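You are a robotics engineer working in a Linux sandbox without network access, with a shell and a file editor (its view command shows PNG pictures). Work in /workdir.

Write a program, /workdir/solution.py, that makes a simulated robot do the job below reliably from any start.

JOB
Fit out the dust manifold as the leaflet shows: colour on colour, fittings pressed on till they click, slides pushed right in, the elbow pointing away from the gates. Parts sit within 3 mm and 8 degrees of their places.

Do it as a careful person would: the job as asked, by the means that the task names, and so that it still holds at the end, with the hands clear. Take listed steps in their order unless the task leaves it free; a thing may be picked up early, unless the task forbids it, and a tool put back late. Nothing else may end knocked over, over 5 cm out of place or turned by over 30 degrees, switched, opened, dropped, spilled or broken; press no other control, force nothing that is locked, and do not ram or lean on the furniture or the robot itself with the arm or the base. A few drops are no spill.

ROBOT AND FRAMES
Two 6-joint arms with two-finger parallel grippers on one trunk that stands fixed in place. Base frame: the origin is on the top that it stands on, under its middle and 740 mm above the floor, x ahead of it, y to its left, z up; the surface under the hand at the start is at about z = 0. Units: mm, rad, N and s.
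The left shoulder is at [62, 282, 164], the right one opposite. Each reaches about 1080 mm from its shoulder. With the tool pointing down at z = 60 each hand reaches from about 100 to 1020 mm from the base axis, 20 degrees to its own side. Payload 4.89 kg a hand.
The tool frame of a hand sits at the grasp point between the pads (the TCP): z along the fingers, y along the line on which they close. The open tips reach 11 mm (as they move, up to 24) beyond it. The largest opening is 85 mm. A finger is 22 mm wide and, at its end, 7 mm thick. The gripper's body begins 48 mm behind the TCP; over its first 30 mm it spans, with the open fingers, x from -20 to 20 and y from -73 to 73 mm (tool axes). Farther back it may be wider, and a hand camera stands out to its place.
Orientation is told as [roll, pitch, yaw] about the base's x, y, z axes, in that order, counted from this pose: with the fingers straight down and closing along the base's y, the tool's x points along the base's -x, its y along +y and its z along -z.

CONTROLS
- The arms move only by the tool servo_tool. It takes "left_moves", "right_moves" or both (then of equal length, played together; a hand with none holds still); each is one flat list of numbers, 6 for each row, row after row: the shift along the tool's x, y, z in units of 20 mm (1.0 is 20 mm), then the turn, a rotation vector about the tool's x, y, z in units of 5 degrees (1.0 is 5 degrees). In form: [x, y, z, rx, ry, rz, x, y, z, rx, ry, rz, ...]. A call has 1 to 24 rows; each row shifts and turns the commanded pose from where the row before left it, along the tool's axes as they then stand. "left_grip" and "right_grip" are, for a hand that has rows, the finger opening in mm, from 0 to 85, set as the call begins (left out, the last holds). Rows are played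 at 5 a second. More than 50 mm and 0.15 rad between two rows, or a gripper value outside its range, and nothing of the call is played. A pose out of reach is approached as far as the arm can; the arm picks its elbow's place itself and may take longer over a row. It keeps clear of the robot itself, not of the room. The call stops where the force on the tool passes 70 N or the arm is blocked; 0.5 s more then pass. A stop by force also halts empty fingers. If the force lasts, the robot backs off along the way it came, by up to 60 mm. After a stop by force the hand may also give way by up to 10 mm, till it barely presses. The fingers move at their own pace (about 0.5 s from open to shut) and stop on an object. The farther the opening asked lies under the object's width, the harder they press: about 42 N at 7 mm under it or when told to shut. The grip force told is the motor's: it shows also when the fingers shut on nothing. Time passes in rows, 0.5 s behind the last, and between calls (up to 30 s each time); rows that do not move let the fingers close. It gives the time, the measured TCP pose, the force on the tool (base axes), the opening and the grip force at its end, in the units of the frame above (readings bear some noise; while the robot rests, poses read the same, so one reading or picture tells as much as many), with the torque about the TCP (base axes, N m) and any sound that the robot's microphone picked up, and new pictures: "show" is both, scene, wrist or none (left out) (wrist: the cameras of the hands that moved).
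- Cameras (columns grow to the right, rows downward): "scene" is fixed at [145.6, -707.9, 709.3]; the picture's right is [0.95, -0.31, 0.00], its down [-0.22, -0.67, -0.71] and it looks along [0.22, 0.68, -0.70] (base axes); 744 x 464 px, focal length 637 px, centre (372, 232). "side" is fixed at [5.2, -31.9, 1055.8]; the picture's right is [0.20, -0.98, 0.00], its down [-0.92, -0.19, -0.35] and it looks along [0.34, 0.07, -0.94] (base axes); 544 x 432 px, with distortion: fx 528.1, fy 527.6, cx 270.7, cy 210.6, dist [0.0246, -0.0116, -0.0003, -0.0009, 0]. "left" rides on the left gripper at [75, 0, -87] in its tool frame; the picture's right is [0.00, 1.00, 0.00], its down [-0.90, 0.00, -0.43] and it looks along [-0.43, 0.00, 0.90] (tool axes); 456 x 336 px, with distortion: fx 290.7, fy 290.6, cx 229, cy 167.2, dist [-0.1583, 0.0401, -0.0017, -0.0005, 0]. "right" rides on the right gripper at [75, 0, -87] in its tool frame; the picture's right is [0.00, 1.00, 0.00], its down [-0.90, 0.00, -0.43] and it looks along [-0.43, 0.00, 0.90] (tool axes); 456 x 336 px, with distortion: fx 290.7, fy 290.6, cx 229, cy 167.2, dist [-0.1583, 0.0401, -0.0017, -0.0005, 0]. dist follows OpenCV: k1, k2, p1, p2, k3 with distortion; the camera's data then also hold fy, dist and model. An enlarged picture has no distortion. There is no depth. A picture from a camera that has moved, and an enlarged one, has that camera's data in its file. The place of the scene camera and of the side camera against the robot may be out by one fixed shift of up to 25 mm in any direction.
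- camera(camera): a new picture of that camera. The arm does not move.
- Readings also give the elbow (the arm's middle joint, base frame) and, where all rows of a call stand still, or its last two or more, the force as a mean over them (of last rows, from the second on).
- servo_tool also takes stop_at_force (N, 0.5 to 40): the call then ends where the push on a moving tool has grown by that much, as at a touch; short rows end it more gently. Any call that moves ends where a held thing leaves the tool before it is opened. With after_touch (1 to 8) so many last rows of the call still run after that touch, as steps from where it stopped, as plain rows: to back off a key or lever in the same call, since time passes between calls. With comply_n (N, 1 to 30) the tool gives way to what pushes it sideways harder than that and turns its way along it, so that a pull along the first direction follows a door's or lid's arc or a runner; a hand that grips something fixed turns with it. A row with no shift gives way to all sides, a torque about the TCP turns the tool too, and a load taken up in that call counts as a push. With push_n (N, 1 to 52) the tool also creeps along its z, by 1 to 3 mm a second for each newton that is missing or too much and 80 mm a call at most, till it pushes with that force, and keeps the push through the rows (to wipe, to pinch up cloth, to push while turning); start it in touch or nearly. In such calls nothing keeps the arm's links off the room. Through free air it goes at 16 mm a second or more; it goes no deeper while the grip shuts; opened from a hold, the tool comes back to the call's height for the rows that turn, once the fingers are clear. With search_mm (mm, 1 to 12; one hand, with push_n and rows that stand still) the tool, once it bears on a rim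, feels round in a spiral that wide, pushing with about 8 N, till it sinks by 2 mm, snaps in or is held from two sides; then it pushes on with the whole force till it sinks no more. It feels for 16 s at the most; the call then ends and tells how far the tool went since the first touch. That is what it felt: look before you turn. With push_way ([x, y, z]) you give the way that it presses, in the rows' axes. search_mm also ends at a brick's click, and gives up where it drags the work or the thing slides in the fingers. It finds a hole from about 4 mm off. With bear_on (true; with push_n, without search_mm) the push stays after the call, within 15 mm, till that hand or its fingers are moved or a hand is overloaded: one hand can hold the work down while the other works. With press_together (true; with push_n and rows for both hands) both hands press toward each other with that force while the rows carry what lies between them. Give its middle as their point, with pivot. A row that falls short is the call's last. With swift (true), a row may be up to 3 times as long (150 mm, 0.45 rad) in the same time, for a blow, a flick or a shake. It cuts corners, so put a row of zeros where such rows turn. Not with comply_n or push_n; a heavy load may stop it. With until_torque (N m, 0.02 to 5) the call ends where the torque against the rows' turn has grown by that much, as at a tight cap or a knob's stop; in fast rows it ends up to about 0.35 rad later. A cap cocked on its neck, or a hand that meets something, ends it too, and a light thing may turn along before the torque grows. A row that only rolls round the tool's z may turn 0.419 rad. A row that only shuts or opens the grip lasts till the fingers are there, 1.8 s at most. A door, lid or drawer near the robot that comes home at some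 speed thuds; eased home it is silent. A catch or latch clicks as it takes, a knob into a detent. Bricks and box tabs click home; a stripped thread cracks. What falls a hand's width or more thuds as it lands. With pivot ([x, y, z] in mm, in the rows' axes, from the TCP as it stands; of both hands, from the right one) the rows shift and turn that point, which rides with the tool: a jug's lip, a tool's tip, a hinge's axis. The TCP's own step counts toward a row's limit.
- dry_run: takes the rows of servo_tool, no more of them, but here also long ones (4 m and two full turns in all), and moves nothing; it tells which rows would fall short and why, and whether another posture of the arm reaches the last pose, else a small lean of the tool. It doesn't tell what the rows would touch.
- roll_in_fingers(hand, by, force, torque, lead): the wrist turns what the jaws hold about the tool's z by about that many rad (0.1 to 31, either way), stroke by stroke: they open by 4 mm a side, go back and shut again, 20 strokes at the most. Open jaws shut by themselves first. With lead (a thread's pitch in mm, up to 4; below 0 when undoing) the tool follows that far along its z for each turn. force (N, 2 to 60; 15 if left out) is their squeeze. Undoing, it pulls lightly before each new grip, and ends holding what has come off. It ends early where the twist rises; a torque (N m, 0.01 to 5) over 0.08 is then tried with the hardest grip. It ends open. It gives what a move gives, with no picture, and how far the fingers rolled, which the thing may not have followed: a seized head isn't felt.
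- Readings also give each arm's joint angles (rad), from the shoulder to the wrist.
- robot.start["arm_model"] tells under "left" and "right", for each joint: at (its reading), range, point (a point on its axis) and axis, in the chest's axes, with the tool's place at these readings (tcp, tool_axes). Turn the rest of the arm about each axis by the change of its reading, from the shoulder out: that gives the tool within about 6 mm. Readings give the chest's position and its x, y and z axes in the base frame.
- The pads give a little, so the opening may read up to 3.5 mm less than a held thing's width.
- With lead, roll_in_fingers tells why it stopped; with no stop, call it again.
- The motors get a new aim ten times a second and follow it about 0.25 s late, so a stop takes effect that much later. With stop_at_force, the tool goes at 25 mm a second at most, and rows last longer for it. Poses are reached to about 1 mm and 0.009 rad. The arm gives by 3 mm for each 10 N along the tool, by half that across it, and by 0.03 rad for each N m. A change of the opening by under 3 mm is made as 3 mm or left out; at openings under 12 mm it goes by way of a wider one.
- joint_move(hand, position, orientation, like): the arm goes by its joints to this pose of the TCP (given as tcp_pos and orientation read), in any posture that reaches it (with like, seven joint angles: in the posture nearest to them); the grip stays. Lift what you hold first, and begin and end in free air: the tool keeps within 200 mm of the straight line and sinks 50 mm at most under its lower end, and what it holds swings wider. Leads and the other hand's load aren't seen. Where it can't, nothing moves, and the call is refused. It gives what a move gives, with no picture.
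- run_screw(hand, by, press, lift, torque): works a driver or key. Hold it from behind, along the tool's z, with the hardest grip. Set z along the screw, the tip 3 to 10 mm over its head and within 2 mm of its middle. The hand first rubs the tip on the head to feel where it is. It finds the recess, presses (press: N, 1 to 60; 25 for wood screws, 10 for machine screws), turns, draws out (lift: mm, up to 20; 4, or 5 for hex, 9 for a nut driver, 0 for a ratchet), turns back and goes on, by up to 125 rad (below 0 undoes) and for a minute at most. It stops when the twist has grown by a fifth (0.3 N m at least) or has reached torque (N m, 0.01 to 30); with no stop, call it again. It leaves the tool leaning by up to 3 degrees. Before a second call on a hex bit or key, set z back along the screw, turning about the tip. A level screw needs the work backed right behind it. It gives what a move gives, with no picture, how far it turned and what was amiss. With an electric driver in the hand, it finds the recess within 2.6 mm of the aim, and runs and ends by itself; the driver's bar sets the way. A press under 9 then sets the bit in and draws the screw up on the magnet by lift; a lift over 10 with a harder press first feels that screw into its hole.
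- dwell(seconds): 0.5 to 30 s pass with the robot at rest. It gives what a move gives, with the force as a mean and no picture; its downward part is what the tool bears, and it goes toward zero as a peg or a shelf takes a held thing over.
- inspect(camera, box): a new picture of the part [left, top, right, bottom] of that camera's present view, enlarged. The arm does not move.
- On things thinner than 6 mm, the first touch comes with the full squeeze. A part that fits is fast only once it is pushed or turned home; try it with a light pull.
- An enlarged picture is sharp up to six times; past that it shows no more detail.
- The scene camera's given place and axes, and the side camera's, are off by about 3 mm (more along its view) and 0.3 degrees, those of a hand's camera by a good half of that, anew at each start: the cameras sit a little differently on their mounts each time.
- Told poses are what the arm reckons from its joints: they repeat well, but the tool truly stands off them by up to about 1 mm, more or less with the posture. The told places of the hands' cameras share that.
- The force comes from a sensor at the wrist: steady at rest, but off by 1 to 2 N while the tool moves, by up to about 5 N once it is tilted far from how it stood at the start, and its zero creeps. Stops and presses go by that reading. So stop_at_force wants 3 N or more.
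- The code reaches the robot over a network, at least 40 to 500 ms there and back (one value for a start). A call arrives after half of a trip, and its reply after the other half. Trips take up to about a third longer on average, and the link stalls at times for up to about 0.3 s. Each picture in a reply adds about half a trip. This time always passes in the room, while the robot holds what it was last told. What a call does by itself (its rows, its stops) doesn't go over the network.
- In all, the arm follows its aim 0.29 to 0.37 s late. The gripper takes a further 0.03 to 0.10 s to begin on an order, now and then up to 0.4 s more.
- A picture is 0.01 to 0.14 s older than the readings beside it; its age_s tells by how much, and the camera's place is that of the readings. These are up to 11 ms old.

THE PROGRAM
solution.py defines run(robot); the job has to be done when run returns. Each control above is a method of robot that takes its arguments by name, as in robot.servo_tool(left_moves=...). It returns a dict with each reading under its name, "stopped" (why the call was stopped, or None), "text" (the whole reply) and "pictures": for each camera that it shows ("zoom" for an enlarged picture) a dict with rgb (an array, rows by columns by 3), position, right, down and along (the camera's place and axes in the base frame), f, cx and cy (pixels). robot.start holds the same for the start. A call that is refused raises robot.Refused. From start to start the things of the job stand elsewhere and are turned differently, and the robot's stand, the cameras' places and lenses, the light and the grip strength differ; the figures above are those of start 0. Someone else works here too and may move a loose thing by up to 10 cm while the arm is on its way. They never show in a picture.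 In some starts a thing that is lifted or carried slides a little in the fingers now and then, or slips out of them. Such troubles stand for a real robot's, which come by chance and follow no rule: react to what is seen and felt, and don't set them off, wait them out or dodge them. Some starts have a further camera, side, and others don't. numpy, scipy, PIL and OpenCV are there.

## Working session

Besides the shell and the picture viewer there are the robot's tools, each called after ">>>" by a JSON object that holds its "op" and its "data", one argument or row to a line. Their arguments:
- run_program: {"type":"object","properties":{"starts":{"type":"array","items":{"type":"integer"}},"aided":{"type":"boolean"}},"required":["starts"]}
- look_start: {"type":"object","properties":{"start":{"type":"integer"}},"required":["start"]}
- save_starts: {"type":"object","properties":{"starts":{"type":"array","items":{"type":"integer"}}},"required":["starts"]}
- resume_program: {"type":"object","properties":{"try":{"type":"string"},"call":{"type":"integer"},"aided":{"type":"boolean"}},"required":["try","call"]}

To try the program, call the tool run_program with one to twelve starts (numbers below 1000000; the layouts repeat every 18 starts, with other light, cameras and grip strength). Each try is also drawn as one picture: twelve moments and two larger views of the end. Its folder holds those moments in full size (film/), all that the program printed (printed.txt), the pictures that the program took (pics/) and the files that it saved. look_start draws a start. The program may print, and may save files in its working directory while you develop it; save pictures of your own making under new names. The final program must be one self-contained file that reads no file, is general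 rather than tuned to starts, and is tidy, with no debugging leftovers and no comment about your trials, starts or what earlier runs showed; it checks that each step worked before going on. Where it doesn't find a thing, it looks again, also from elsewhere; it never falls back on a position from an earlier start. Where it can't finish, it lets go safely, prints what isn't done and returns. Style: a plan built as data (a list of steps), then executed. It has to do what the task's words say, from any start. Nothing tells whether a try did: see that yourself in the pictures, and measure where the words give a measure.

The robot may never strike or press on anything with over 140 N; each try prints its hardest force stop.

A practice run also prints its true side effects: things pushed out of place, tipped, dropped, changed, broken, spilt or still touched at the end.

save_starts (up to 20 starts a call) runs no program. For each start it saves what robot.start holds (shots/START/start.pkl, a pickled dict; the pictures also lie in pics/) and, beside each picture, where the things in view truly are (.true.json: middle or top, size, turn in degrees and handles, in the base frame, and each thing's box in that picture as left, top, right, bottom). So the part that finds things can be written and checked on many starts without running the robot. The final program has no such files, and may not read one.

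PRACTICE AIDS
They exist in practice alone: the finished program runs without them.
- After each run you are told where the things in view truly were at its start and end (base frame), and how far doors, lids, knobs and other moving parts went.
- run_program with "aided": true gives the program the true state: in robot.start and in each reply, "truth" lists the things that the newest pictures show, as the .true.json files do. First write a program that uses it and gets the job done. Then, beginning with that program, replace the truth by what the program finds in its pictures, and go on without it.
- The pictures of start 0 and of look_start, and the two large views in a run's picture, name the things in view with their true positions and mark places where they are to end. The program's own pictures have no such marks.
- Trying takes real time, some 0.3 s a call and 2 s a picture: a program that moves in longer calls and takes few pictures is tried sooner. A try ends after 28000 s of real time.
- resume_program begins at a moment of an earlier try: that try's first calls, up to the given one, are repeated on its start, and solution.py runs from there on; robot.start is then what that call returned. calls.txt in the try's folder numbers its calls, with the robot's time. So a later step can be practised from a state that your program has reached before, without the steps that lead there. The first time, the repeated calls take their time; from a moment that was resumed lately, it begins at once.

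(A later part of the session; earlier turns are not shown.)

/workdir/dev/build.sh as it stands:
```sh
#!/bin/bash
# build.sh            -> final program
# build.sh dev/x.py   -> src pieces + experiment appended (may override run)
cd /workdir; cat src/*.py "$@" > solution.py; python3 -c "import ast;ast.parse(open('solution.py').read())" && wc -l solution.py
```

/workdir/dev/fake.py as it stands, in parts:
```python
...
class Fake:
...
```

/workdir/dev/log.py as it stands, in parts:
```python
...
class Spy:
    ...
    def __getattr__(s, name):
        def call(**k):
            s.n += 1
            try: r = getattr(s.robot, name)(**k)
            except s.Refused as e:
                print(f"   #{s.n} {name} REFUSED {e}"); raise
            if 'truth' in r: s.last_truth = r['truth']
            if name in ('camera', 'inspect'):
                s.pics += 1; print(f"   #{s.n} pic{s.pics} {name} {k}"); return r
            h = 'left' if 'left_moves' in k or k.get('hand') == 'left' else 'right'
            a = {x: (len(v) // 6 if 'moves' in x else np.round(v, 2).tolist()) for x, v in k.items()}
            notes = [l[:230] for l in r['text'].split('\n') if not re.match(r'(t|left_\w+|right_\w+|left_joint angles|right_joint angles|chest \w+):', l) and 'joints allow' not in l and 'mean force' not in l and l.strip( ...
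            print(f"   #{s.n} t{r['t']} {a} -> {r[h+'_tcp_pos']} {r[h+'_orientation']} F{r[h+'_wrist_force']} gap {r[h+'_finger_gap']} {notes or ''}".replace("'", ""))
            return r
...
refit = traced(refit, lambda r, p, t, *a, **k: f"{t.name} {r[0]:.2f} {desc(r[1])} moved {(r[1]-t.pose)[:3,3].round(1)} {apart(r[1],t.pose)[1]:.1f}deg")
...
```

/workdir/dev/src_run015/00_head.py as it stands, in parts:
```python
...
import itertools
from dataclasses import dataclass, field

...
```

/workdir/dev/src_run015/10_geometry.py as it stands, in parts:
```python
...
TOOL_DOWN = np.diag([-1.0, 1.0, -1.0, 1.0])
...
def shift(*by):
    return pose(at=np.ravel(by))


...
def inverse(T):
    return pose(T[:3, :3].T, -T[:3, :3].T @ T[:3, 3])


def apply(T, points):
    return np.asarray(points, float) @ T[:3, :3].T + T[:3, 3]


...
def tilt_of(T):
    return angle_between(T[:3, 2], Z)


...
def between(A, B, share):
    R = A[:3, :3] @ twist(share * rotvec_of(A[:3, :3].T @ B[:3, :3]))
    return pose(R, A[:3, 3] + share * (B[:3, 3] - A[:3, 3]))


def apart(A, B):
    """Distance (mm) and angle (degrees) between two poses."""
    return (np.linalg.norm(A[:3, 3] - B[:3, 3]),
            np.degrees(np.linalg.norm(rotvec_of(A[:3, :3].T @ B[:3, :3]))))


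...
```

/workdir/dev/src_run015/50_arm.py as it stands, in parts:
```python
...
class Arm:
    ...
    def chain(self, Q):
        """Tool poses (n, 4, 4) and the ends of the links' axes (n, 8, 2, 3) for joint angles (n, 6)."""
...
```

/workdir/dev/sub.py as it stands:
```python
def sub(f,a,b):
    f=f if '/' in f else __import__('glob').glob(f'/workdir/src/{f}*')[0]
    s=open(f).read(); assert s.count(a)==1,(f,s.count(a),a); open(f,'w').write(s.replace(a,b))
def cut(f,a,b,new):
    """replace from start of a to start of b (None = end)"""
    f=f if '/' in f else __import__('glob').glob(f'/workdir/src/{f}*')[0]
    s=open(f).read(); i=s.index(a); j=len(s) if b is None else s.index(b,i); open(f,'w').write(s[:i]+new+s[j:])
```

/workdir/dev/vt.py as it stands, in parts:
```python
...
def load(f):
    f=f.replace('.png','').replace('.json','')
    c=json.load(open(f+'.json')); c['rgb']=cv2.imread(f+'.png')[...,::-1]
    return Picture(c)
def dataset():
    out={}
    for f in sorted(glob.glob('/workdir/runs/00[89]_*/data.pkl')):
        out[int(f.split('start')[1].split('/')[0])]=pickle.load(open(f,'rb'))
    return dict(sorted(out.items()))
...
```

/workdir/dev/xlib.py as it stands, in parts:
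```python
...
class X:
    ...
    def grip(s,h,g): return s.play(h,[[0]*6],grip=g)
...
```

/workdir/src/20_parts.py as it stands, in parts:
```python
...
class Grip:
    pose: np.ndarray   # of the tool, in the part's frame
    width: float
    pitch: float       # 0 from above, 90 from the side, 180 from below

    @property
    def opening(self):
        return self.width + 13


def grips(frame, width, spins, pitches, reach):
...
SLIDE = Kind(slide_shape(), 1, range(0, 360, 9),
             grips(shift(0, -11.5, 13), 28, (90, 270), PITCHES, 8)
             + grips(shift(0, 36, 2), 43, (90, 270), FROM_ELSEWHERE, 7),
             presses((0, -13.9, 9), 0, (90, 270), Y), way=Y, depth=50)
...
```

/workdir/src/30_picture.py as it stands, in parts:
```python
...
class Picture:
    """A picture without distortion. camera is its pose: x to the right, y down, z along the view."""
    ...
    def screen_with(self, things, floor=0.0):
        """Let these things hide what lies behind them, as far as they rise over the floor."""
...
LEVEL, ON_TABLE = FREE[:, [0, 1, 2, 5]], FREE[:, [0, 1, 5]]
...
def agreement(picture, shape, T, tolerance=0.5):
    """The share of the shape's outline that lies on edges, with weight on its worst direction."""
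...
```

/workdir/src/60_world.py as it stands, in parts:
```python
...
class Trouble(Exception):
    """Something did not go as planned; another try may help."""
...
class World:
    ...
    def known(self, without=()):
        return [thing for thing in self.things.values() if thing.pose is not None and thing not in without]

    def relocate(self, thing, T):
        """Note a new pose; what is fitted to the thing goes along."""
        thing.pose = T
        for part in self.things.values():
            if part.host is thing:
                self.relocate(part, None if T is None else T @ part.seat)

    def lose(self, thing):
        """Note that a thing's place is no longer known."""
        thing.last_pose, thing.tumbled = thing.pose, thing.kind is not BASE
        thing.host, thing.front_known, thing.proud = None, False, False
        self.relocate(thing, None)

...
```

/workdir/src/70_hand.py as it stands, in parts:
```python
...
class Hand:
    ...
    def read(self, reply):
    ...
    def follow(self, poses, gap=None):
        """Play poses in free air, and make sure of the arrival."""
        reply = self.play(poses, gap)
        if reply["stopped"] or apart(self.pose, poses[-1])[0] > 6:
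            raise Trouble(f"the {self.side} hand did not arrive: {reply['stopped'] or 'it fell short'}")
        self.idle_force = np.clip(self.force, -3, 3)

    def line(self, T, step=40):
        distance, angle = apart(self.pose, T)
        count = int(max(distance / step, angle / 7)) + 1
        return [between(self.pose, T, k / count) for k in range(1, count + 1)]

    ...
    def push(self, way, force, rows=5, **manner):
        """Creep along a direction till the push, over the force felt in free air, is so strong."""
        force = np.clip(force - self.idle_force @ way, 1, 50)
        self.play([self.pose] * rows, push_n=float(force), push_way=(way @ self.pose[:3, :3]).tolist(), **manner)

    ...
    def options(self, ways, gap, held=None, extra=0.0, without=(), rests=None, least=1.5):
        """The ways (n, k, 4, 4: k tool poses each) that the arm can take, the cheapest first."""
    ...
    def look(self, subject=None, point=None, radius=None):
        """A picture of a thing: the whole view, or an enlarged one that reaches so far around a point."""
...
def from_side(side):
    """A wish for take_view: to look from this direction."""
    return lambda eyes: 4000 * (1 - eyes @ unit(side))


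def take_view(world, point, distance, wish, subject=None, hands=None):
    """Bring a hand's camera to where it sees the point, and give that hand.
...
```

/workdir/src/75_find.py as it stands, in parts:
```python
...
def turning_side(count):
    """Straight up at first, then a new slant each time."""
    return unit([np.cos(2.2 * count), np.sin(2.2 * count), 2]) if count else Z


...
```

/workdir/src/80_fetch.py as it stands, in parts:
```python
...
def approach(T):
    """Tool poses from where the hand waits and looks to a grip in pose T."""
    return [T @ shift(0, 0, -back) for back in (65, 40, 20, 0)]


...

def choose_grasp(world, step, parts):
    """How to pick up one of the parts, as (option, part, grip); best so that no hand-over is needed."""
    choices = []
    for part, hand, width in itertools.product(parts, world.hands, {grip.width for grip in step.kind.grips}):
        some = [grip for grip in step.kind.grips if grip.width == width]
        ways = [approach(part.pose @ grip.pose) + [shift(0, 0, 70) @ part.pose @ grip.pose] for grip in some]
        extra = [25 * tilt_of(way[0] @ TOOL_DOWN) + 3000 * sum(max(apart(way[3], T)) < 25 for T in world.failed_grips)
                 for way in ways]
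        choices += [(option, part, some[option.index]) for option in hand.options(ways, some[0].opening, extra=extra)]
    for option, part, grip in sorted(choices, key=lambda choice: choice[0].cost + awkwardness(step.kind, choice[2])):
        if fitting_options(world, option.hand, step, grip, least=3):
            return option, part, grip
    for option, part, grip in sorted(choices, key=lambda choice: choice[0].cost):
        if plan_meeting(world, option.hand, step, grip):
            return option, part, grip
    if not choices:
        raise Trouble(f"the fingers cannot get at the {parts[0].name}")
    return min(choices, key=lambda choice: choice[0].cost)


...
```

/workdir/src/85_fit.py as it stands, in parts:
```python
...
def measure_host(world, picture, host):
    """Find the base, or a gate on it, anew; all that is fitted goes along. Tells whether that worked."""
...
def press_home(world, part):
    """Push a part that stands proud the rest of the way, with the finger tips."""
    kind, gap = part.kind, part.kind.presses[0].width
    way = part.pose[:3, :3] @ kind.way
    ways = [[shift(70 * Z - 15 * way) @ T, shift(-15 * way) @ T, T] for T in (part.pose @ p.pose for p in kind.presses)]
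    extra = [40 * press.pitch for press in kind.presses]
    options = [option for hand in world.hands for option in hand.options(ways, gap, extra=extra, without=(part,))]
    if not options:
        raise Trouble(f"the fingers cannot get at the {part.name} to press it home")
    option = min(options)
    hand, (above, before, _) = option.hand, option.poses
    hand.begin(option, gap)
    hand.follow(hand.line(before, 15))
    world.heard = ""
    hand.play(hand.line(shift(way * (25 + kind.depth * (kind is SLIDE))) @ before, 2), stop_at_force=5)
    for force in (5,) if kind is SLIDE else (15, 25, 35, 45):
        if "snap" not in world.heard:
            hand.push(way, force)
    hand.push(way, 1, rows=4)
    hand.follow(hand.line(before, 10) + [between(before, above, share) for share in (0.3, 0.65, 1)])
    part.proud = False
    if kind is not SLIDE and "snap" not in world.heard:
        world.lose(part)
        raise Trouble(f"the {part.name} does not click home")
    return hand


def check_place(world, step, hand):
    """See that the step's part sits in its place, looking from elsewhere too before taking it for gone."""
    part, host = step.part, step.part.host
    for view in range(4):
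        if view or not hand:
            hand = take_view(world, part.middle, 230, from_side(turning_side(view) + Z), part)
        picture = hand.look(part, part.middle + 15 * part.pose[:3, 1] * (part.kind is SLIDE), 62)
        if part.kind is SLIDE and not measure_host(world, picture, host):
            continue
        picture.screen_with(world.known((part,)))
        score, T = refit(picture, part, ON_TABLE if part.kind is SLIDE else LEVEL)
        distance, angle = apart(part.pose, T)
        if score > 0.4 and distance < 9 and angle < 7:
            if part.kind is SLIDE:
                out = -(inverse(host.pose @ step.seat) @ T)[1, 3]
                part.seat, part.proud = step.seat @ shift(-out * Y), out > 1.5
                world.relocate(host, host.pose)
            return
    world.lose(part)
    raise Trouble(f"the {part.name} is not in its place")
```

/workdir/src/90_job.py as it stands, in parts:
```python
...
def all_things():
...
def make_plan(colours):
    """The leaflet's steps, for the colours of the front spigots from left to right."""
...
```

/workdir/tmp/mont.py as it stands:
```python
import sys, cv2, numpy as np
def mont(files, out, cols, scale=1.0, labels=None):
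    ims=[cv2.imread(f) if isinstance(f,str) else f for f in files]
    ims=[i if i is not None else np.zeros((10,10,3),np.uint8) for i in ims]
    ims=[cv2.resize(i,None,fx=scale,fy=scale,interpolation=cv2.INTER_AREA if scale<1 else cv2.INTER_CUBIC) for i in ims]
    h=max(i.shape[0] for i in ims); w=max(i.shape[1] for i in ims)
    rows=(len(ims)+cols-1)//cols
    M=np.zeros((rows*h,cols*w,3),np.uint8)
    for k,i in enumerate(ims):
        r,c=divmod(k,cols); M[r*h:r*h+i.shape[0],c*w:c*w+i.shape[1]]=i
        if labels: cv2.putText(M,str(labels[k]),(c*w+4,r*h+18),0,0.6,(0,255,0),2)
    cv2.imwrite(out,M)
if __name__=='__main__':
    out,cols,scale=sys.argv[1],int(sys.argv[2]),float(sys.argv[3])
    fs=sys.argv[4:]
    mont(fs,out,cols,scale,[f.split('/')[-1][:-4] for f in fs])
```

```bash
cd /workdir && export OMP_NUM_THREADS=1 OPENBLAS_NUM_THREADS=1 && python3 - <<'EOF'
exec(open('/workdir/dev/sub.py').read())
# ---- check_place
cut('85','def check_place',None,'''def sits_in_place(world, step, hand):
    """Whether the hand's camera shows the step's part in its place. Notes how far a slide stands out."""
    part, host, slide = step.part, step.part.host, step.kind is SLIDE
    picture = hand.look(part, apply(host.pose @ step.seat, step.kind.middle), 70 if slide else 62)
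    if slide and not measure_host(world, picture, host):
        return False
    picture.screen_with(world.known((part,)))
    home = host.pose @ step.seat
    if slide:
        part.pose = max((home @ shift(-out * Y) for out in range(0, 50, 2)),
                        key=lambda T: agreement(picture, SLIDE.shape, T, 1.2))
    score, T = refit(picture, part, ON_TABLE if slide else LEVEL)
    distance, angle = apart(part.pose, T)
    found = score > 0.4 and distance < 9 and angle < 7
    if found and slide:
        out = -(inverse(home) @ T)[1, 3]
        part.seat, part.proud = step.seat @ shift(-out * Y), out > 1.5
    world.relocate(host, host.pose)
    return found


def check_place(world, step, hand):
    """See that the step's part sits in its place, looking from elsewhere too before taking it for gone."""
    base_seen = False
    for view in range(4):
        if view or not hand:
            hand = take_view(world, step.part.middle, 230, from_side(turning_side(view) + Z), step.part)
        if view:
            base_seen |= measure_host(world, hand.look(), world.base)
        if sits_in_place(world, step, hand):
            return
    gone = step.part if base_seen else world.base
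    world.lose(gone)
    raise Trouble(f"the {gone.name} is not in its place")
''')
sub('85','''    hand, (above, before, _) = option.hand, option.poses
''','''    hand, (above, before, touch) = option.hand, option.poses
''')
sub('85','''    hand.push(way, 1, rows=4)
    hand.follow(hand.line(before, 10) + [between(before, above, share) for share in (0.3, 0.65, 1)])
    part.proud = False
    if kind is not SLIDE and "snap" not in world.heard:
''','''    hand.push(way, 1, rows=4)
    short_by = way @ (touch - hand.pose)[:3, 3]
    hand.follow(hand.line(before, 10) + [between(before, above, share) for share in (0.3, 0.65, 1)])
    part.proud = False
    if kind is not SLIDE and "snap" not in world.heard and short_by > 2.5:
''')
# ---- tight grips
sub('20','''    pitch: float       # 0 from above, 90 from the side, 180 from below

    @property
    def opening(self):
        return self.width + 13
''','''    pitch: float       # 0 from above, 90 from the side, 180 from below
    play: float = 13   # how much wider than the part the fingers open

    @property
    def opening(self):
        return self.width + self.play
''')
sub('00','from dataclasses import dataclass, field','from dataclasses import dataclass, field, replace')
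cut('80','def choose_grasp','    for option, part, grip in sorted(choices, key=lambda choice: choice[0].cost + awk','''def possible_grasps(world, parts, play):
    """All ways in which a hand can lift one of these like parts, as (option, part, grip)."""
    choices, all_grips = [], [replace(grip, play=play) for grip in parts[0].kind.grips]
    for part, hand, width in itertools.product(parts, world.hands, {grip.width for grip in all_grips}):
        some = [grip for grip in all_grips if grip.width == width]
        ways = [approach(part.pose @ grip.pose) + [shift(0, 0, 70) @ part.pose @ grip.pose] for grip in some]
        extra = [25 * tilt_of(way[0] @ TOOL_DOWN) + 3000 * sum(max(apart(way[3], T)) < 25 for T in world.failed_grips)
                 for way in ways]
        choices += [(option, part, some[option.index]) for option in hand.options(ways, some[0].opening, extra=extra)]
    return choices


def choose_grasp(world, step, parts):
    """How to pick up one of the parts, as (option, part, grip); best so that no hand-over is needed."""
    choices = possible_grasps(world, parts, 13) or possible_grasps(world, parts, 5)
''')
sub('dev/log.py','''                s.pics += 1; print(f"   #{s.n} pic{s.pics} {name} {k}"); return r''','''                s.pics += 1; print(f"   #{s.n} pic{s.pics} {name} {k} {r.get(k['camera']+'_tcp_pos','')}"); return r''')
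sub('dev/log.py','''            s.n += 1
''','''            s.n += 1
            if s.n > 900: raise RuntimeError('call budget')
''')
EOF
python3 - <<'EOF'
import sys; sys.path.insert(0,'/workdir/dev')
from vt import *
d=dataset()[0]
for e in d[:4]:
    print(e['tag'],(inverse(e['tool'])@Picture(e['shot']).camera).round(3)[:3].tolist())
EOF
grep -n "opening" src/*.py | grep -v '"""' | head -40
```

```text
wide [[-0.001, -0.902, -0.431, 74.637], [1.0, -0.0, -0.002, 0.153], [0.002, -0.431, 0.902, -86.951]]
zoom [[-0.001, -0.903, -0.431, 74.637], [1.0, 0.0, -0.003, 0.247], [0.003, -0.431, 0.902, -86.984]]
zoom [[-0.001, -0.903, -0.431, 74.637], [1.0, 0.0, -0.003, 0.341], [0.003, -0.431, 0.903, -87.018]]
zoom [[-0.001, -0.903, -0.431, 74.611], [1.0, 0.0, -0.003, 0.373], [0.003, -0.431, 0.903, -86.927]]
src/20_parts.py:115:    def opening(self):
src/70_hand.py:96:        opening, self.load = self.grip.opening, None
src/70_hand.py:97:        self.set_gap(opening)
src/80_fetch.py:30:        choices += [(option, part, some[option.index]) for option in hand.options(ways, some[0].opening, extra=extra)]
src/80_fetch.py:57:        hand.begin(option, grip.opening)
src/80_fetch.py:71:    hand.follow(hand.line(near, 20), grip.opening)
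src/80_fetch.py:80:        hand.set_gap(grip.opening)
src/80_fetch.py:102:    theirs = np.vstack([gripper_balls(held.width), gripper_balls(held.opening)])
src/80_fetch.py:104:        ours = gripper_balls(grip.opening)
src/80_fetch.py:118:            rooms = [world.clearance(hand, Q[n][k], own.opening, others=[Q[1 - n][k, -1]], other_gap=hands[1 - n][1].width,
src/80_fetch.py:135:    taker.travel(taker.arm.solve(approach(part.pose @ grip.pose)[0])[0], grip.opening)
src/80_fetch.py:152:    options = hand.options(ways, grip.opening, hand.held, least=FREE_AIR)
src/85_fit.py:42:    return hand.options(ways, grip.opening, least=least)
src/85_fit.py:68:    if not (can_push(hand.grip) and hand.options([way], hand.grip.opening, rests=[hand.other.joints], least=-2)):
```

```bash
cd /workdir && dev/build.sh dev/log.py
```

```text
1940 solution.py
```

>>> {"op": "run_program", "data": {
  "starts": [18,20,21,23,24,25,26,27]
}}

```text
start 18: the program ran to its end; ended at 652 s after 376 calls; force stops 0; side effects: none; picture: runs/017_start18/film.png
truly, at the start (base frame, mm): manifold base middle [292.0, 65.0, 37.0], turned 172.0 degrees; gate slide middle [233.0, -235.0, 29.0], turned 174.0 degrees; gate slide middle [315.0, -221.0, 29.0], turned -92.0 degrees; gate slide middle [403.0, -224.0, 29.0], turned -92.0 degrees; red blast gate middle [338.0, 324.0, 29.0], turned 11.0 degrees; red hose cuff middle [465.0, 360.0, 30.0], turned -4.0 degrees; yellow blast gate middle [424.0, 214.0, 25.0], turned -93.0 degrees; yellow hose cuff middle [181.0, 378.0, 30.0], turned -60.0 degrees; blue blast gate middle [218.0, 214.0, 25.0], turned -3.0 degrees; blue hose cuff middle [378.0, 406.0, 34.0], turned -36.0 degrees; outlet elbow middle [430.0, -343.0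, 29.0], turned -9.0 degrees; blanking cap middle [224.0, -307.0, 18.0], turned -92.0 degrees; blanking cap middle [312.0, -163.0, 15.0], turned -94.0 degrees; leaflet middle [584.0, 50.0, 133.0], turned -86.0 degrees; slide board middle [314.0, -266.0, 9.0], turned -92.0 degrees; gate board middle [325.0, 320.0, 5.0], turned -90.0 degrees
truly, at the end (base frame, mm): manifold base middle [292.0, 63.0, 37.0], turned 172.0 degrees; gate slide middle [387.0, 97.0, 90.0], turned 173.0 degrees; gate slide middle [299.0, 109.0, 90.0], turned 172.0 degrees; gate slide middle [209.0, 121.0, 90.0], turned 172.0 degrees; red blast gate middle [386.0, 87.0, 82.0], turned 173.0 degrees; red hose cuff middle [386.0, 87.0, 114.0], turned -74.0 degrees; yellow blast gate middle [297.0, 99.0, 82.0], turned 172.0 degrees; yellow hose cuff middle [297.0, 99.0, 114.0], turned -135.0 degrees; blue blast gate middle [208.0, 111.0, 82.0], turned 172.0 degrees; blue hose cuff middle [208.0, 111.0, 114.0], turned -84.0 degrees; outlet elbow middle [284.0, 6.0, 96.0], turned 172.0 degrees; blanking cap middle [196.0, 28.0, 71.0], turned -22.0 degrees; blanking cap middle [375.0, 3.0, 71.0], turned -91.0 degrees; gate board middle [325.0, 320.0, 5.0], turned -90.0 degrees
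yellow cuff: no free way for the right arm

start 20: the program ran to its end; ended at 823 s after 441 calls; force stops 0; side effects: none; picture: runs/017_start20/film.png
truly, at the start (base frame, mm): manifold base middle [266.0, -31.0, 37.0], turned 126.0 degrees; gate slide middle [186.0, -265.0, 29.0], turned -90.0 degrees; gate slide middle [277.0, -277.0, 30.0], turned 2.0 degrees; gate slide middle [399.0, -276.0, 22.0], turned 101.0 degrees; red blast gate middle [293.0, 239.0, 29.0], turned -178.0 degrees; red hose cuff middle [396.0, 287.0, 34.0], turned 86.0 degrees; yellow blast gate middle [399.0, 190.0, 26.0], turned 158.0 degrees; yellow hose cuff middle [86.0, 234.0, 25.0], turned -139.0 degrees; blue blast gate middle [187.0, 225.0, 29.0], turned -90.0 degrees; blue hose cuff middle [235.0, 377.0, 30.0], turned 173.0 degrees; outlet elbow middle [472.0, -373.0, 20.0], turned -3.0 degrees; blanking cap middle [187.0, -355.0, 18.0], turned -90.0 degrees; blanking cap middle [275.0, -355.0, 18.0], turned -90.0 degrees; leaflet middle [556.0, -47.0, 133.0], turned -89.0 degrees; gate board middle [275.0, 270.0, 5.0], turned -90.0 degrees; slide board middle [275.0, -310.0, 9.0], turned -90.0 degrees
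truly, at the end (base frame, mm): manifold base middle [266.0, -31.0, 37.0], turned 126.0 degrees; gate slide middle [355.0, -77.0, 90.0], turned 126.0 degrees; gate slide middle [251.0, 69.0, 90.0], turned 125.0 degrees; gate slide middle [303.0, -4.0, 90.0], turned 126.0 degrees; red blast gate middle [347.0, -83.0, 82.0], turned 126.0 degrees; red hose cuff middle [347.0, -83.0, 114.0], turned 62.0 degrees; yellow blast gate middle [295.0, -10.0, 82.0], turned 126.0 degrees; yellow hose cuff middle [295.0, -10.0, 114.0], turned -164.0 degrees; blue blast gate middle [243.0, 63.0, 82.0], turned 125.0 degrees; blue hose cuff middle [243.0, 63.0, 114.0], turned 140.0 degrees; outlet elbow middle [219.0, -65.0, 96.0], turned 126.0 degrees; blanking cap middle [174.0, 14.0, 71.0], turned -27.0 degrees; blanking cap middle [279.0, -132.0, 71.0], turned -38.0 degrees; gate board middle [275.0, 270.0, 5.0], turned -90.0 degrees; leaflet middle [556.0, -47.0, 133.0], turned -89.0 degrees
the rest: the left hand did not arrive: it fell short
way to the rest: the left hand did not arrive: it fell short
way to the rest: the left hand did not arrive: it fell short
way to the rest: the left hand did not arrive: it fell short
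way to the rest: the left hand did not arrive: it fell short
way to the rest: the left hand did not arrive: it fell short
Stopped, gave up on the way to the rest.

start 21: the program ran to its end; ended at 579 s after 375 calls; force stops 0; side effects: none; picture: runs/017_start21/film.png
truly, at the start (base frame, mm): manifold base middle [337.0, -68.0, 37.0], turned -92.0 degrees; gate slide middle [244.0, -301.0, 29.0], turned -88.0 degrees; gate slide middle [331.0, -297.0, 29.0], turned -88.0 degrees; gate slide middle [419.0, -294.0, 29.0], turned -88.0 degrees; red blast gate middle [315.0, 239.0, 29.0], turned -65.0 degrees; red hose cuff middle [419.0, 322.0, 31.0], turned 81.0 degrees; yellow blast gate middle [448.0, 167.0, 29.0], turned 158.0 degrees; yellow hose cuff middle [187.0, 281.0, 31.0], turned 7.0 degrees; blue blast gate middle [213.0, 154.0, 29.0], turned -93.0 degrees; blue hose cuff middle [410.0, 251.0, 34.0], turned 5.0 degrees; outlet elbow middle [413.0, -358.0, 29.0], turned -63.0 degrees; blanking cap middle [267.0, -374.0, 18.0], turned 53.0 degrees; blanking cap middle [336.0, -387.0, 18.0], turned -88.0 degrees; leaflet middle [596.0, -67.0, 133.0], turned -90.0 degrees; gate board middle [325.0, 220.0, 5.0], turned -90.0 degrees; slide board middle [334.0, -342.0, 9.0], turned -88.0 degrees
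truly, at the end (base frame, mm): manifold base middle [337.0, -68.0, 37.0], turned -92.0 degrees; gate slide middle [288.0, -157.0, 90.0], turned -92.0 degrees; gate slide middle [292.0, -66.0, 90.0], turned -92.0 degrees; gate slide middle [294.0, 23.0, 90.0], turned -93.0 degrees; red blast gate middle [305.0, 23.0, 82.0], turned -93.0 degrees; red hose cuff middle [305.0, 23.0, 114.0], turned -10.0 degrees; yellow blast gate middle [302.0, -67.0, 82.0], turned -92.0 degrees; yellow hose cuff middle [302.0, -67.0, 114.0], turned 50.0 degrees; blue blast gate middle [298.0, -157.0, 82.0], turned -92.0 degrees; blue hose cuff middle [298.0, -157.0, 114.0], turned -40.0 degrees; outlet elbow middle [395.0, -70.0, 96.0], turned -92.0 degrees; blanking cap middle [382.0, -160.0, 71.0], turned 11.0 degrees; blanking cap middle [389.0, 20.0, 71.0], turned -47.0 degrees; slide board middle [334.0, -342.0, 9.0], turned -88.0 degrees
red cuff: the red cuff is not where it was

start 23: the program ran to its end; ended at 681 s after 408 calls; force stops 0; side effects: none; picture: runs/017_start23/film.png
truly, at the start (base frame, mm): manifold base middle [347.0, -5.0, 37.0], turned -165.0 degrees; gate slide middle [287.0, -265.0, 29.0], turned -90.0 degrees; gate slide middle [384.0, -193.0, 12.0], turned -93.0 degrees; gate slide middle [479.0, -264.0, 29.0], turned -42.0 degrees; red blast gate middle [375.0, 225.0, 29.0], turned -90.0 degrees; red hose cuff middle [304.0, 327.0, 34.0], turned -15.0 degrees; yellow blast gate middle [490.0, 179.0, 27.0], turned 141.0 degrees; yellow hose cuff middle [170.0, 330.0, 25.0], turned 73.0 degrees; blue blast gate middle [276.0, 184.0, 29.0], turned 50.0 degrees; blue hose cuff middle [473.0, 297.0, 34.0], turned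 -125.0 degrees; outlet elbow middle [518.0, -334.0, 25.0], turned 111.0 degrees; blanking cap middle [305.0, -208.0, 15.0], turned -180.0 degrees; blanking cap middle [320.0, -343.0, 18.0], turned -157.0 degrees; gate board middle [375.0, 270.0, 5.0], turned -90.0 degrees; leaflet middle [657.0, 7.0, 133.0], turned -90.0 degrees; slide board middle [375.0, -310.0, 9.0], turned -90.0 degrees
truly, at the end (base frame, mm): manifold base middle [347.0, -8.0, 37.0], turned -166.0 degrees; gate slide middle [249.0, 15.0, 90.0], turned -166.0 degrees; gate slide middle [423.0, 58.0, 90.0], turned -166.0 degrees; gate slide middle [336.0, 36.0, 90.0], turned -166.0 degrees; red blast gate middle [426.0, 48.0, 82.0], turned -166.0 degrees; red hose cuff middle [426.0, 48.0, 114.0], turned -65.0 degrees; yellow blast gate middle [339.0, 26.0, 82.0], turned -166.0 degrees; yellow hose cuff middle [338.0, 26.0, 115.0], turned 40.0 degrees; blue blast gate middle [251.0, 5.0, 82.0], turned -166.0 degrees; blue hose cuff middle [251.0, 5.0, 114.0], turned 173.0 degrees; outlet elbow middle [361.0, -65.0, 96.0], turned -166.0 degrees; blanking cap middle [446.0, -33.0, 71.0], turned -164.0 degrees; blanking cap middle [272.0, -77.0, 71.0], turned -160.0 degrees; slide board middle [375.0, -310.0, 9.0], turned -90.0 degrees
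elbow: the elbow slipped out of the fingers
red gate: the red gate does not go on its spigot
red gate: the red gate does not go on its spigot
yellow cuff: the yellow cuff is not where it was

start 24: the program ran to its end; ended at 629 s after 339 calls; force stops 0; side effects: none; picture: runs/017_start24/film.png
truly, at the start (base frame, mm): manifold base middle [238.0, -29.0, 37.0], turned 122.0 degrees; gate slide middle [174.0, -270.0, 29.0], turned 148.0 degrees; gate slide middle [275.0, -265.0, 29.0], turned -90.0 degrees; gate slide middle [402.0, -258.0, 21.0], turned -11.0 degrees; red blast gate middle [275.0, 225.0, 29.0], turned -90.0 degrees; red hose cuff middle [415.0, 341.0, 30.0], turned -54.0 degrees; yellow blast gate middle [363.0, 225.0, 29.0], turned -90.0 degrees; yellow hose cuff middle [51.0, 265.0, 25.0], turned -16.0 degrees; blue blast gate middle [187.0, 225.0, 29.0], turned -90.0 degrees; blue hose cuff middle [275.0, 315.0, 34.0], turned -90.0 degrees; outlet elbow middle [360.0, -408.0, 27.0], turned -54.0 degrees; blanking cap middle [187.0, -355.0, 18.0], turned -90.0 degrees; blanking cap middle [275.0, -355.0, 18.0], turned -90.0 degrees; leaflet middle [543.0, 24.0, 133.0], turned -94.0 degrees; gate board middle [275.0, 270.0, 5.0], turned -90.0 degrees; slide board middle [275.0, -310.0, 9.0], turned -90.0 degrees
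truly, at the end (base frame, mm): manifold base middle [238.0, -29.0, 37.0], turned 122.0 degrees; gate slide middle [277.0, -4.0, 90.0], turned 122.0 degrees; gate slide middle [230.0, 72.0, 90.0], turned 122.0 degrees; gate slide middle [324.0, -80.0, 90.0], turned 122.0 degrees; red blast gate middle [316.0, -86.0, 82.0], turned 122.0 degrees; red hose cuff middle [316.0, -86.0, 114.0], turned -177.0 degrees; yellow blast gate middle [268.0, -10.0, 82.0], turned 122.0 degrees; yellow hose cuff middle [268.0, -10.0, 114.0], turned -73.0 degrees; blue blast gate middle [221.0, 67.0, 82.0], turned 122.0 degrees; blue hose cuff middle [221.0, 67.0, 114.0], turned -148.0 degrees; outlet elbow middle [188.0, -59.0, 96.0], turned 122.0 degrees; blanking cap middle [149.0, 23.0, 71.0], turned -59.0 degrees; blanking cap middle [244.0, -130.0, 71.0], turned -44.0 degrees; slide board middle [275.0, -310.0, 9.0], turned -90.0 degrees

start 25: the program ran to its end; ended at 583 s after 336 calls; force stops 0; side effects: none; picture: runs/017_start25/film.png
truly, at the start (base frame, mm): manifold base middle [243.0, 8.0, 37.0], turned -146.0 degrees; gate slide middle [187.0, -215.0, 29.0], turned -90.0 degrees; gate slide middle [298.0, -203.0, 29.0], turned -132.0 degrees; gate slide middle [396.0, -205.0, 23.0], turned 97.0 degrees; red blast gate middle [278.0, 280.0, 29.0], turned -86.0 degrees; red hose cuff middle [415.0, 374.0, 30.0], turned -80.0 degrees; yellow blast gate middle [366.0, 286.0, 29.0], turned -86.0 degrees; yellow hose cuff middle [42.0, 290.0, 25.0], turned 29.0 degrees; blue blast gate middle [188.0, 233.0, 29.0], turned -91.0 degrees; blue hose cuff middle [328.0, 381.0, 34.0], turned 138.0 degrees; outlet elbow middle [390.0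, -296.0, 29.0], turned -102.0 degrees; blanking cap middle [193.0, -275.0, 18.0], turned -79.0 degrees; blanking cap middle [275.0, -305.0, 18.0], turned -90.0 degrees; leaflet middle [549.0, 76.0, 133.0], turned -90.0 degrees; slide board middle [275.0, -260.0, 9.0], turned -90.0 degrees; gate board middle [276.0, 325.0, 5.0], turned -86.0 degrees
truly, at the end (base frame, mm): manifold base middle [244.0, 7.0, 37.0], turned -146.0 degrees; gate slide middle [293.0, 95.0, 90.0], turned -146.0 degrees; gate slide middle [218.0, 46.0, 90.0], turned -148.0 degrees; gate slide middle [443.0, -309.0, 12.0], turned 120.0 degrees; red blast gate middle [299.0, 87.0, 82.0], turned -146.0 degrees; red hose cuff middle [415.0, 374.0, 30.0], turned -80.0 degrees; yellow blast gate middle [224.0, 37.0, 82.0], turned -147.0 degrees; yellow hose cuff middle [42.0, 290.0, 25.0], turned 29.0 degrees; blue blast gate middle [149.0, -13.0, 82.0], turned -146.0 degrees; blue hose cuff middle [328.0, 381.0, 34.0], turned 138.0 degrees; outlet elbow middle [276.0, -42.0, 96.0], turned -146.0 degrees; blanking cap middle [196.0, -83.0, 71.0], turned -55.0 degrees; blanking cap middle [345.0, 17.0, 71.0], turned -90.0 degrees; gate board middle [276.0, 325.0, 5.0], turned -86.0 degrees
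n
blue gate's slide: no way to pass the slide 1 on
blue gate's slide: no way to pass the slide 1 on
blue gate's slide: no way to pass the slide 1 on
blue gate's slide: the fingers did not close on the slide 1
blue gate's slide: the slide 1 is not where it was
blue gate's slide: no way to pass the slide 1 on
Stopped, gave up on the blue gate's slide. Not done: blue gate's slide, red cuff, yellow c

start 26: the program ran to its end; ended at 575 s after 348 calls; force stops 0; side effects: none; picture: runs/017_start26/film.png
truly, at the start (base frame, mm): manifold base middle [258.0, -39.0, 37.0], turned -86.0 degrees; gate slide middle [187.0, -265.0, 29.0], turned -90.0 degrees; gate slide middle [275.0, -265.0, 29.0], turned -90.0 degrees; gate slide middle [404.0, -250.0, 20.0], turned 166.0 degrees; red blast gate middle [275.0, 225.0, 29.0], turned -90.0 degrees; red hose cuff middle [398.0, 367.0, 30.0], turned 21.0 degrees; yellow blast gate middle [372.0, 194.0, 29.0], turned -104.0 degrees; yellow hose cuff middle [40.0, 292.0, 25.0], turned 159.0 degrees; blue blast gate middle [149.0, 181.0, 26.0], turned -123.0 degrees; blue hose cuff middle [226.0, 358.0, 34.0], turned -50.0 degrees; outlet elbow middle [442.0, -469.0, 20.0], turned -56.0 degrees; blanking cap middle [187.0, -355.0, 18.0], turned -90.0 degrees; blanking cap middle [275.0, -355.0, 18.0], turned -90.0 degrees; leaflet middle [544.0, 1.0, 133.0], turned -88.0 degrees; gate board middle [275.0, 270.0, 5.0], turned -90.0 degrees; slide board middle [275.0, -310.0, 9.0], turned -90.0 degrees
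truly, at the end (base frame, mm): manifold base middle [258.0, -39.0, 37.0], turned -86.0 degrees; gate slide middle [205.0, 48.0, 90.0], turned -86.0 degrees; gate slide middle [212.0, -42.0, 90.0], turned -85.0 degrees; gate slide middle [219.0, -132.0, 90.0], turned -85.0 degrees; red blast gate middle [216.0, 48.0, 82.0], turned -86.0 degrees; red hose cuff middle [216.0, 48.0, 114.0], turned -47.0 degrees; yellow blast gate middle [222.0, -41.0, 82.0], turned -86.0 degrees; yellow hose cuff middle [222.0, -41.0, 114.0], turned 100.0 degrees; blue blast gate middle [229.0, -131.0, 82.0], turned -86.0 degrees; blue hose cuff middle [229.0, -131.0, 114.0], turned 162.0 degrees; outlet elbow middle [316.0, -34.0, 96.0], turned -86.0 degrees; blanking cap middle [313.0, -125.0, 71.0], turned -38.0 degrees; blanking cap middle [299.0, 55.0, 71.0], turned -11.0 degrees; slide board middle [275.0, -310.0, 9.0], turned -90.0 degrees
red gate: the red gate is not where it was

start 27: the program ran to its end; ended at 621 s after 363 calls; force stops 0; side effects: none; picture: runs/017_start27/film.png
truly, at the start (base frame, mm): manifold base middle [261.0, -48.0, 37.0], turned 164.0 degrees; gate slide middle [177.0, -298.0, 29.0], turned 76.0 degrees; gate slide middle [295.0, -230.0, 12.0], turned 40.0 degrees; gate slide middle [361.0, -315.0, 29.0], turned -94.0 degrees; red blast gate middle [275.0, 175.0, 29.0], turned -90.0 degrees; red hose cuff middle [415.0, 280.0, 30.0], turned -98.0 degrees; yellow blast gate middle [401.0, 139.0, 27.0], turned -160.0 degrees; yellow hose cuff middle [129.0, 288.0, 29.0], turned 52.0 degrees; blue blast gate middle [187.0, 175.0, 29.0], turned -90.0 degrees; blue hose cuff middle [275.0, 265.0, 34.0], turned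 -90.0 degrees; outlet elbow middle [359.0, -389.0, 29.0], turned 45.0 degrees; blanking cap middle [180.0, -392.0, 18.0], turned -94.0 degrees; blanking cap middle [268.0, -398.0, 18.0], turned -94.0 degrees; leaflet middle [545.0, -70.0, 133.0], turned -90.0 degrees; gate board middle [275.0, 220.0, 5.0], turned -90.0 degrees; slide board middle [271.0, -353.0, 9.0], turned -94.0 degrees
truly, at the end (base frame, mm): manifold base middle [260.0, -48.0, 37.0], turned 164.0 degrees; gate slide middle [272.0, -4.0, 90.0], turned 164.0 degrees; gate slide middle [359.0, -28.0, 90.0], turned 165.0 degrees; gate slide middle [186.0, 20.0, 90.0], turned 164.0 degrees; red blast gate middle [356.0, -38.0, 82.0], turned 165.0 degrees; red hose cuff middle [356.0, -38.0, 114.0], turned -167.0 degrees; yellow blast gate middle [269.0, -14.0, 82.0], turned 164.0 degrees; yellow hose cuff middle [269.0, -14.0, 114.0], turned 3.0 degrees; blue blast gate middle [183.0, 11.0, 82.0], turned 164.0 degrees; blue hose cuff middle [183.0, 11.0, 114.0], turned -135.0 degrees; outlet elbow middle [244.0, -104.0, 96.0], turned 165.0 degrees; blanking cap middle [160.0, -70.0, 71.0], turned -109.0 degrees; blanking cap middle [334.0, -119.0, 71.0], turned -134.0 degrees; slide board middle [271.0, -353.0, 9.0], turned -94.0 degrees
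right cap: no free way for the left arm
red gate: the red gate is not where it was
yellow gate's slide: no free way for the left arm
```

```bash
cd /workdir; grep -v "^ \|^==" runs/017_start25/log.txt; awk '/== STEP blue gate.s slide/{n++} n==1' runs/017_start25/log.txt | cut -c1-220 | head -40; grep -m3 "pic[0-9]* inspect" -B1 runs/017_start25/log.txt | cut -c1-200
```

```text
yellow gate's slide: cannot make out the slide 3 in the fingers
blue gate's slide: no way to pass the slide 1 on
blue gate's slide: no way to pass the slide 1 on
blue gate's slide: no way to pass the slide 1 on
blue gate's slide: no way to pass the slide 1 on
blue gate's slide: no way to pass the slide 1 on
blue gate's slide: no way to pass the slide 1 on
blue gate's slide: the fingers did not close on the slide 1
blue gate's slide: the slide 1 is not where it was
blue gate's slide: no way to pass the slide 1 on
Stopped, gave up on the blue gate's slide. Not done: blue gate's slide, red cuff, yellow cuff, blue cuff.
== STEP blue gate's slide
 > plan_meeting: none (0.0s)
 > plan_meeting: none (0.0s)
 > plan_meeting: none (0.0s)
 > plan_meeting: none (0.0s)
 > plan_meeting: none (0.0s)
 > plan_meeting: none (0.0s)
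 > plan_meeting: none (0.0s)
 > plan_meeting: none (0.0s)
 > plan_meeting: none (0.0s)
 > choose_grasp: slide 1 left pitch 15 w 28 cost 1367 [ 0.  -6.6 31.1] yaw 90.0 tilt 165.0 (0.2s)
   #248 t408.1 {left_moves: 10} -> [431.3, -204.7, 97.3] [0.053, 0.084, 0.138] F[-0.7, -0.1, -0.6] gap 40.8 
   #249 pic71 inspect {'camera': 'left', 'box': [95, 17, 361, 213]} 
 > recognise: slide 1 0.73 [ 410.  -203.4    4.9] yaw 97.2 tilt 20.3 (0.4s)
 > refit: slide 1 0.78 [ 409.9 -203.4    4.9] yaw 97.2 tilt 20.4 moved [ 1.4  0.  -2.2] 0.9deg (0.2s)
 > plan_meeting: none (0.0s)
 > plan_meeting: none (0.0s)
 > plan_meeting: none (0.0s)
 > plan_meeting: none (0.0s)
 > plan_meeting: none (0.0s)
 > plan_meeting: none (0.0s)
 > plan_meeting: none (0.0s)
 > plan_meeting: none (0.0s)
 > plan_meeting: none (0.0s)
 > choose_grasp: slide 1 left pitch 15 w 28 cost 780 [ 0.  -6.6 31.1] yaw 90.0 tilt 165.0 (0.2s)
   #250 t410.4 {left_moves: 2, left_grip: 41.0} -> [430.3, -203.8, 71.8] [0.042, 0.085, 0.129] F[-0.7, -0.5, 0.0] gap 40.8 
   #251 t412.8 {left_moves: 5, stop_at_force: 7} -> [427.2, -202.4, 31.7] [0.047, 0.094, 0.129] F[-0.4, -0.4, -0.4] gap 40.8 
   #252 t414.0 {left_moves: 1, left_grip: 0.0} -> [427.2, -202.4, 31.9] [0.047, 0.094, 0.129] F[-0.3, -0.6, 0.0] gap 28.0 
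   #253 t415.6 {left_moves: 4} -> [427.3, -202.4, 101.9] [0.047, 0.094, 0.129] F[-0.4, -0.1, -1.5] gap 28.0 
   #254 pic72 inspect {'camera': 'left', 'box': [54, 32, 402, 288]} 
 > refit: slide 1 0.71 [ 410.4 -203.7   74.9] yaw 96.5 tilt 20.4 moved [ 0.4 -0.3  0.1] 0.8deg (0.0s)
 > plan_meeting: none (0.0s)
blue gate's slide: no way to pass the slide 1 on
   #255 t417.9 {seconds: 1.5} -> [127.7, -807.7, 260.7] [-0.003, 0.003, -1.751] F[0.9, 0.0, 2.1] gap 57.6 
   #256 t421.1 {left_moves: 6, stop_at_force: 15} -> [426.8, -202.7, 161.3] [0.047, 0.095, 0.129] F[-0.5, -0.3, -1.4] gap 28.0 
   #16 pic5 camera {'camera': 'right'} 
   #17 pic6 inspect {'camera': 'right', 'box': [322, 69, 456, 168]} 
--
 > recognise: red cuff 0.13 [279.3 275.3   5.5] yaw 0.5 tilt 8.1 (0.6s)
   #18 pic7 inspect {'camera': 'right', 'box': [334, 131, 456, 221]} 
--
 > recognise: yellow cuff 0.17 [362.  279.3   3.5] yaw -0.0 tilt 2.2 (0.6s)
   #19 pic8 inspect {'camera': 'right', 'box': [305, 0, 456, 111]} 
```

```bash
cd /workdir && grep -n -m1 "way to the rest" -B8 -A7 runs/017_start20/log.txt | cut -c1-420; echo; grep -n -m1 "no free way" -B8 -A6 runs/017_start18/log.txt | cut -c1-220
```

```text
731- > refit: yellow cuff 0.53 [292.3 -10.7  87.3] yaw 126.0 tilt 0.0 moved [ 0.1 -0.  -1.2] 0.0deg (0.2s)
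732- > check_place: yellow cuff proud False [0. 0. 0.] (1.5s)
733-== STEP blue cuff
734-   #423 t789.6 {right_moves: 3} -> [220.5, 95.3, 240.1] [0.001, 0.263, 2.094] F[0.0, 0.7, -0.3] gap 57.7 
735-   #424 pic127 inspect {'camera': 'right', 'box': [121, 50, 335, 208]} 
736- > refit: blue cuff 0.47 [239.8  62.4  82.9] yaw 125.6 tilt 0.0 moved [ 0.1  0.  -5.7] 0.0deg (0.2s)
737- > check_place: blue cuff proud False [0. 0. 0.] (0.7s)
738-   #425 t795.8 {left_moves: 17} -> [361.7, 679.3, 235.7] [-0.082, 0.096, 1.089] F[0.5, -0.2, 0.9] gap 40.9 [left hand out of reach, approached as far as the arm can: row 16 (row 16: the arm would meet the other arm; short by 16.0 mm and 0.07 rad)]
739:way to the rest: the left hand did not arrive: it fell short
740-   #426 t798.1 {seconds: 1.5} -> [220.7, 94.8, 239.9] [0.001, 0.262, 2.093] F[-0.1, 0.4, -0.3] gap 57.7 
741-   #427 t799.1 {left_moves: 2} -> [361.7, 679.3, 235.8] [-0.082, 0.096, 1.089] F[0.2, -0.1, 0.4] gap 40.9 [left hand out of reach, approached as far as the arm can: row 1 (row 1: the arm would meet the other arm; short by 23.0 mm and 0.087 rad)]
742-way to the rest: the left hand did not arrive: it fell short
743-   #428 t801.5 {seconds: 1.5} -> [220.7, 94.8, 239.9] [0.001, 0.262, 2.093] F[-0.4, 0.6, -0.4] gap 57.7 
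744-   #429 t802.5 {left_moves: 2} -> [361.7, 679.3, 235.8] [-0.082, 0.096, 1.089] F[0.3, 0.0, 0.7] gap 40.9 [left hand out of reach, approached as far as the arm can: row 1 (row 1: the arm would meet the other arm; short by 23.0 mm and 0.087 rad)]
745-way to the rest: the left hand did not arrive: it fell short
746-   #430 t804.8 {seconds: 1.5} -> [220.7, 94.8, 239.9] [0.001, 0.262, 2.093] F[-0.1, 0.3, -0.1] gap 57.7 

459-   #295 t500.8 {left_moves: 4} -> [380.6, 107.9, 179.0] [-0.019, 0.269, 1.693] F[0.9, -0.1, -0.1] gap 56.5 
460-   #296 pic81 inspect {'camera': 'left', 'box': [84, 56, 371, 268]} 
461- > refit: red cuff 0.66 [385.3  86.6  88.8] yaw 172.2 tilt 0.0 moved [ 0.4  0.4 -1.1] 0.3deg (0.2s)
462- > check_place: red cuff proud False [0. 0. 0.] (0.4s)
463-== STEP yellow cuff
464- > choose_grasp: yellow cuff right pitch 30 w 44 cost 3611 [11.5 -0.  30. ] yaw -0.0 tilt 150.0 (0.6s)
465-   #297 t507.6 {left_moves: 24} -> [15.6, 821.0, 243.3] [-0.045, -0.003, 2.389] F[0.8, 1.0, 0.0] gap 56.5 
466-   #298 t510.2 {left_moves: 5} -> [-167.1, 740.2, 258.2] [-0.007, 0.002, 2.529] F[0.3, 0.5, 0.5] gap 56.5 
467:yellow cuff: no free way for the right arm
468-   #299 t523.6 {seconds: 1.5} -> [127.5, -807.8, 259.2] [0.0, 0.0, -1.744] F[0.3, 0.1, -0.6] gap 56.9 
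469-== STEP yellow cuff
470- > choose_grasp: yellow cuff right pitch 30 w 44 cost 2687 [11.5 -0.  30. ] yaw -0.0 tilt 150.0 (0.5s)
471-   #300 t534.6 {right_moves: 24} -> [465.5, -223.6, 197.7] [0.3, -0.019, 1.356] F[0.7, -0.3, 0.3] gap 56.9 
472-   #301 t539.3 {right_moves: 20} -> [207.3, 370.0, 97.6] [-0.049, -0.265, 2.995] F[0.9, -0.5, 0.8] gap 56.9 
473-   #302 pic82 inspect {'camera': 'right', 'box': [120, 95, 336, 254]} 
```

```bash
cd /workdir && export OMP_NUM_THREADS=1 OPENBLAS_NUM_THREADS=1 && cat dev/fake.py; cat dev/t2.py; ls runs/017_start25/ | tr '\n' ' '; cat >> dev/vt.py <<'EOF'
def restore(run,n,layout=0):
    """World as it was at state_n.pkl, on a kinematic fake robot"""
    from fake import Fake
    st=pickle.load(open(f'/workdir/runs/{run}/state_{n}.pkl','rb'))
    w=World(Fake(layout),all_things()); w.spigot_colours=st['colours']
    for name,t in w.things.items():
        t.pose,h,t.seat,t.front_known=st[name]; t.host=h and w.things[h]
    for h in w.hands: h.joints=h.rests[0].copy(); h.pose=h.arm.chain(h.joints)[0][0]
    return w,make_plan(w.spigot_colours)
EOF
```

```text
import glob,pickle,sys,os,time,json
exec(''.join(open(f).read() for f in sorted(glob.glob('/workdir/src/*.py'))))
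class Fake:
    class Refused(Exception): pass
    def __init__(s,k):
        s.start=pickle.load(open(f'/workdir/shots/{k}/start.pkl','rb')); s.st=dict(s.start); s.t=0; s.trace=[]
        s.arm={h:Arm(s.start['arm_model'][h],np.array(s.start['chest position'])) for h in ('left','right')}
        for a in s.arm.values(): a.low-=0.03; a.high+=0.03
    def servo_tool(s,**k):
        for h in ('left','right'):
            if h+'_moves' in k:
                T=pose(Rotation.from_euler('xyz',s.st[h+'_orientation']).as_matrix(),s.st[h+'_tcp_pos'])@TOOL_DOWN
                rows=np.reshape(k[h+'_moves'],(-1,6)); s.t+=len(rows)*.2+.8
                for r in rows:
                    assert np.linalg.norm(r[:3])*20<=50 and np.radians(np.linalg.norm(r[3:])*5)<=.15,r
                    T=T@pose(twist(np.radians(r[3:]*5)),r[:3]*20); q=s.arm[h].solve(T)[0]; assert not np.isnan(q).any(); s.trace.append((h,T[:3,3]))
                s.st[h+'_tcp_pos']=T[:3,3]; s.st[h+'_orientation']=Rotation.from_matrix((T@TOOL_DOWN)[:3,:3]).as_euler('xyz'); s.st[h+'_joint angles']=np.insert(q,2,0)
                if h+'_grip' in k: s.st[h+'_finger_gap']=k[h+'_grip']
        return dict(s.st)
if __name__=='__main__':
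    for k in (0,4,15,16):
        r=Fake(k); w=World(r,all_things()); draw_back(w)
        for s in [(330,-330),(310,0),(330,280),(120,260),(440,-400),(200,-300)]:
            t=time.time(); h=take_view(w,np.array([*s,20.]),380); print(k,s,h.side,h.pose[:3,3].round(),(h.pose@h.camera)[:3,3].round(),h.joints.round(2),h.other.joints[0].round(2),round(time.time()-t,1),round(r.t))
    print(h.rests[0],h.arm.chain(h.rests)[0][:,:3,3])
exec(open('/workdir/dev/vt.py').read())
for run in ('015_start1','015_start10'):
    for f,i,L in logged(run):
        if 'refit' in L[i+1] and 'gate' in L[i+1] and 'refit: base' in L[i-1]:
            n,s,T=parse(L[i+1]); p=load(f); out=[]
            for dz in (-3,0,3):
                ray=unit(T[:3,3]-p.eye); U=fit(p,GATE.shape,shift(ray*dz/ray[2])@T,(3,2,1.4,1,.7,.5,.5),LEVEL); out.append(U[2,3].round(1))
            print(run,n,s,T[2,3],*out,round(agreement(p,GATE.shape,U),2),'yaw',round(heading(U[:3,0]),1),U[:2,3].round(1),os.path.basename(f),json.load(open(f[:-3]+'json'))['f'].__round__())
calls.txt film film.png log.txt pics printed.txt solution.py state_107.pkl state_130.pkl state_152.pkl state_174.pkl state_219.pkl state_229.pkl state_247.pkl state_256.pkl state_264.pkl state_276.pkl state_284.pkl state_296.pkl state_304.pkl state_315.pkl state_318.pkl state_37.pkl state_56.pkl state_75.pkl 
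```

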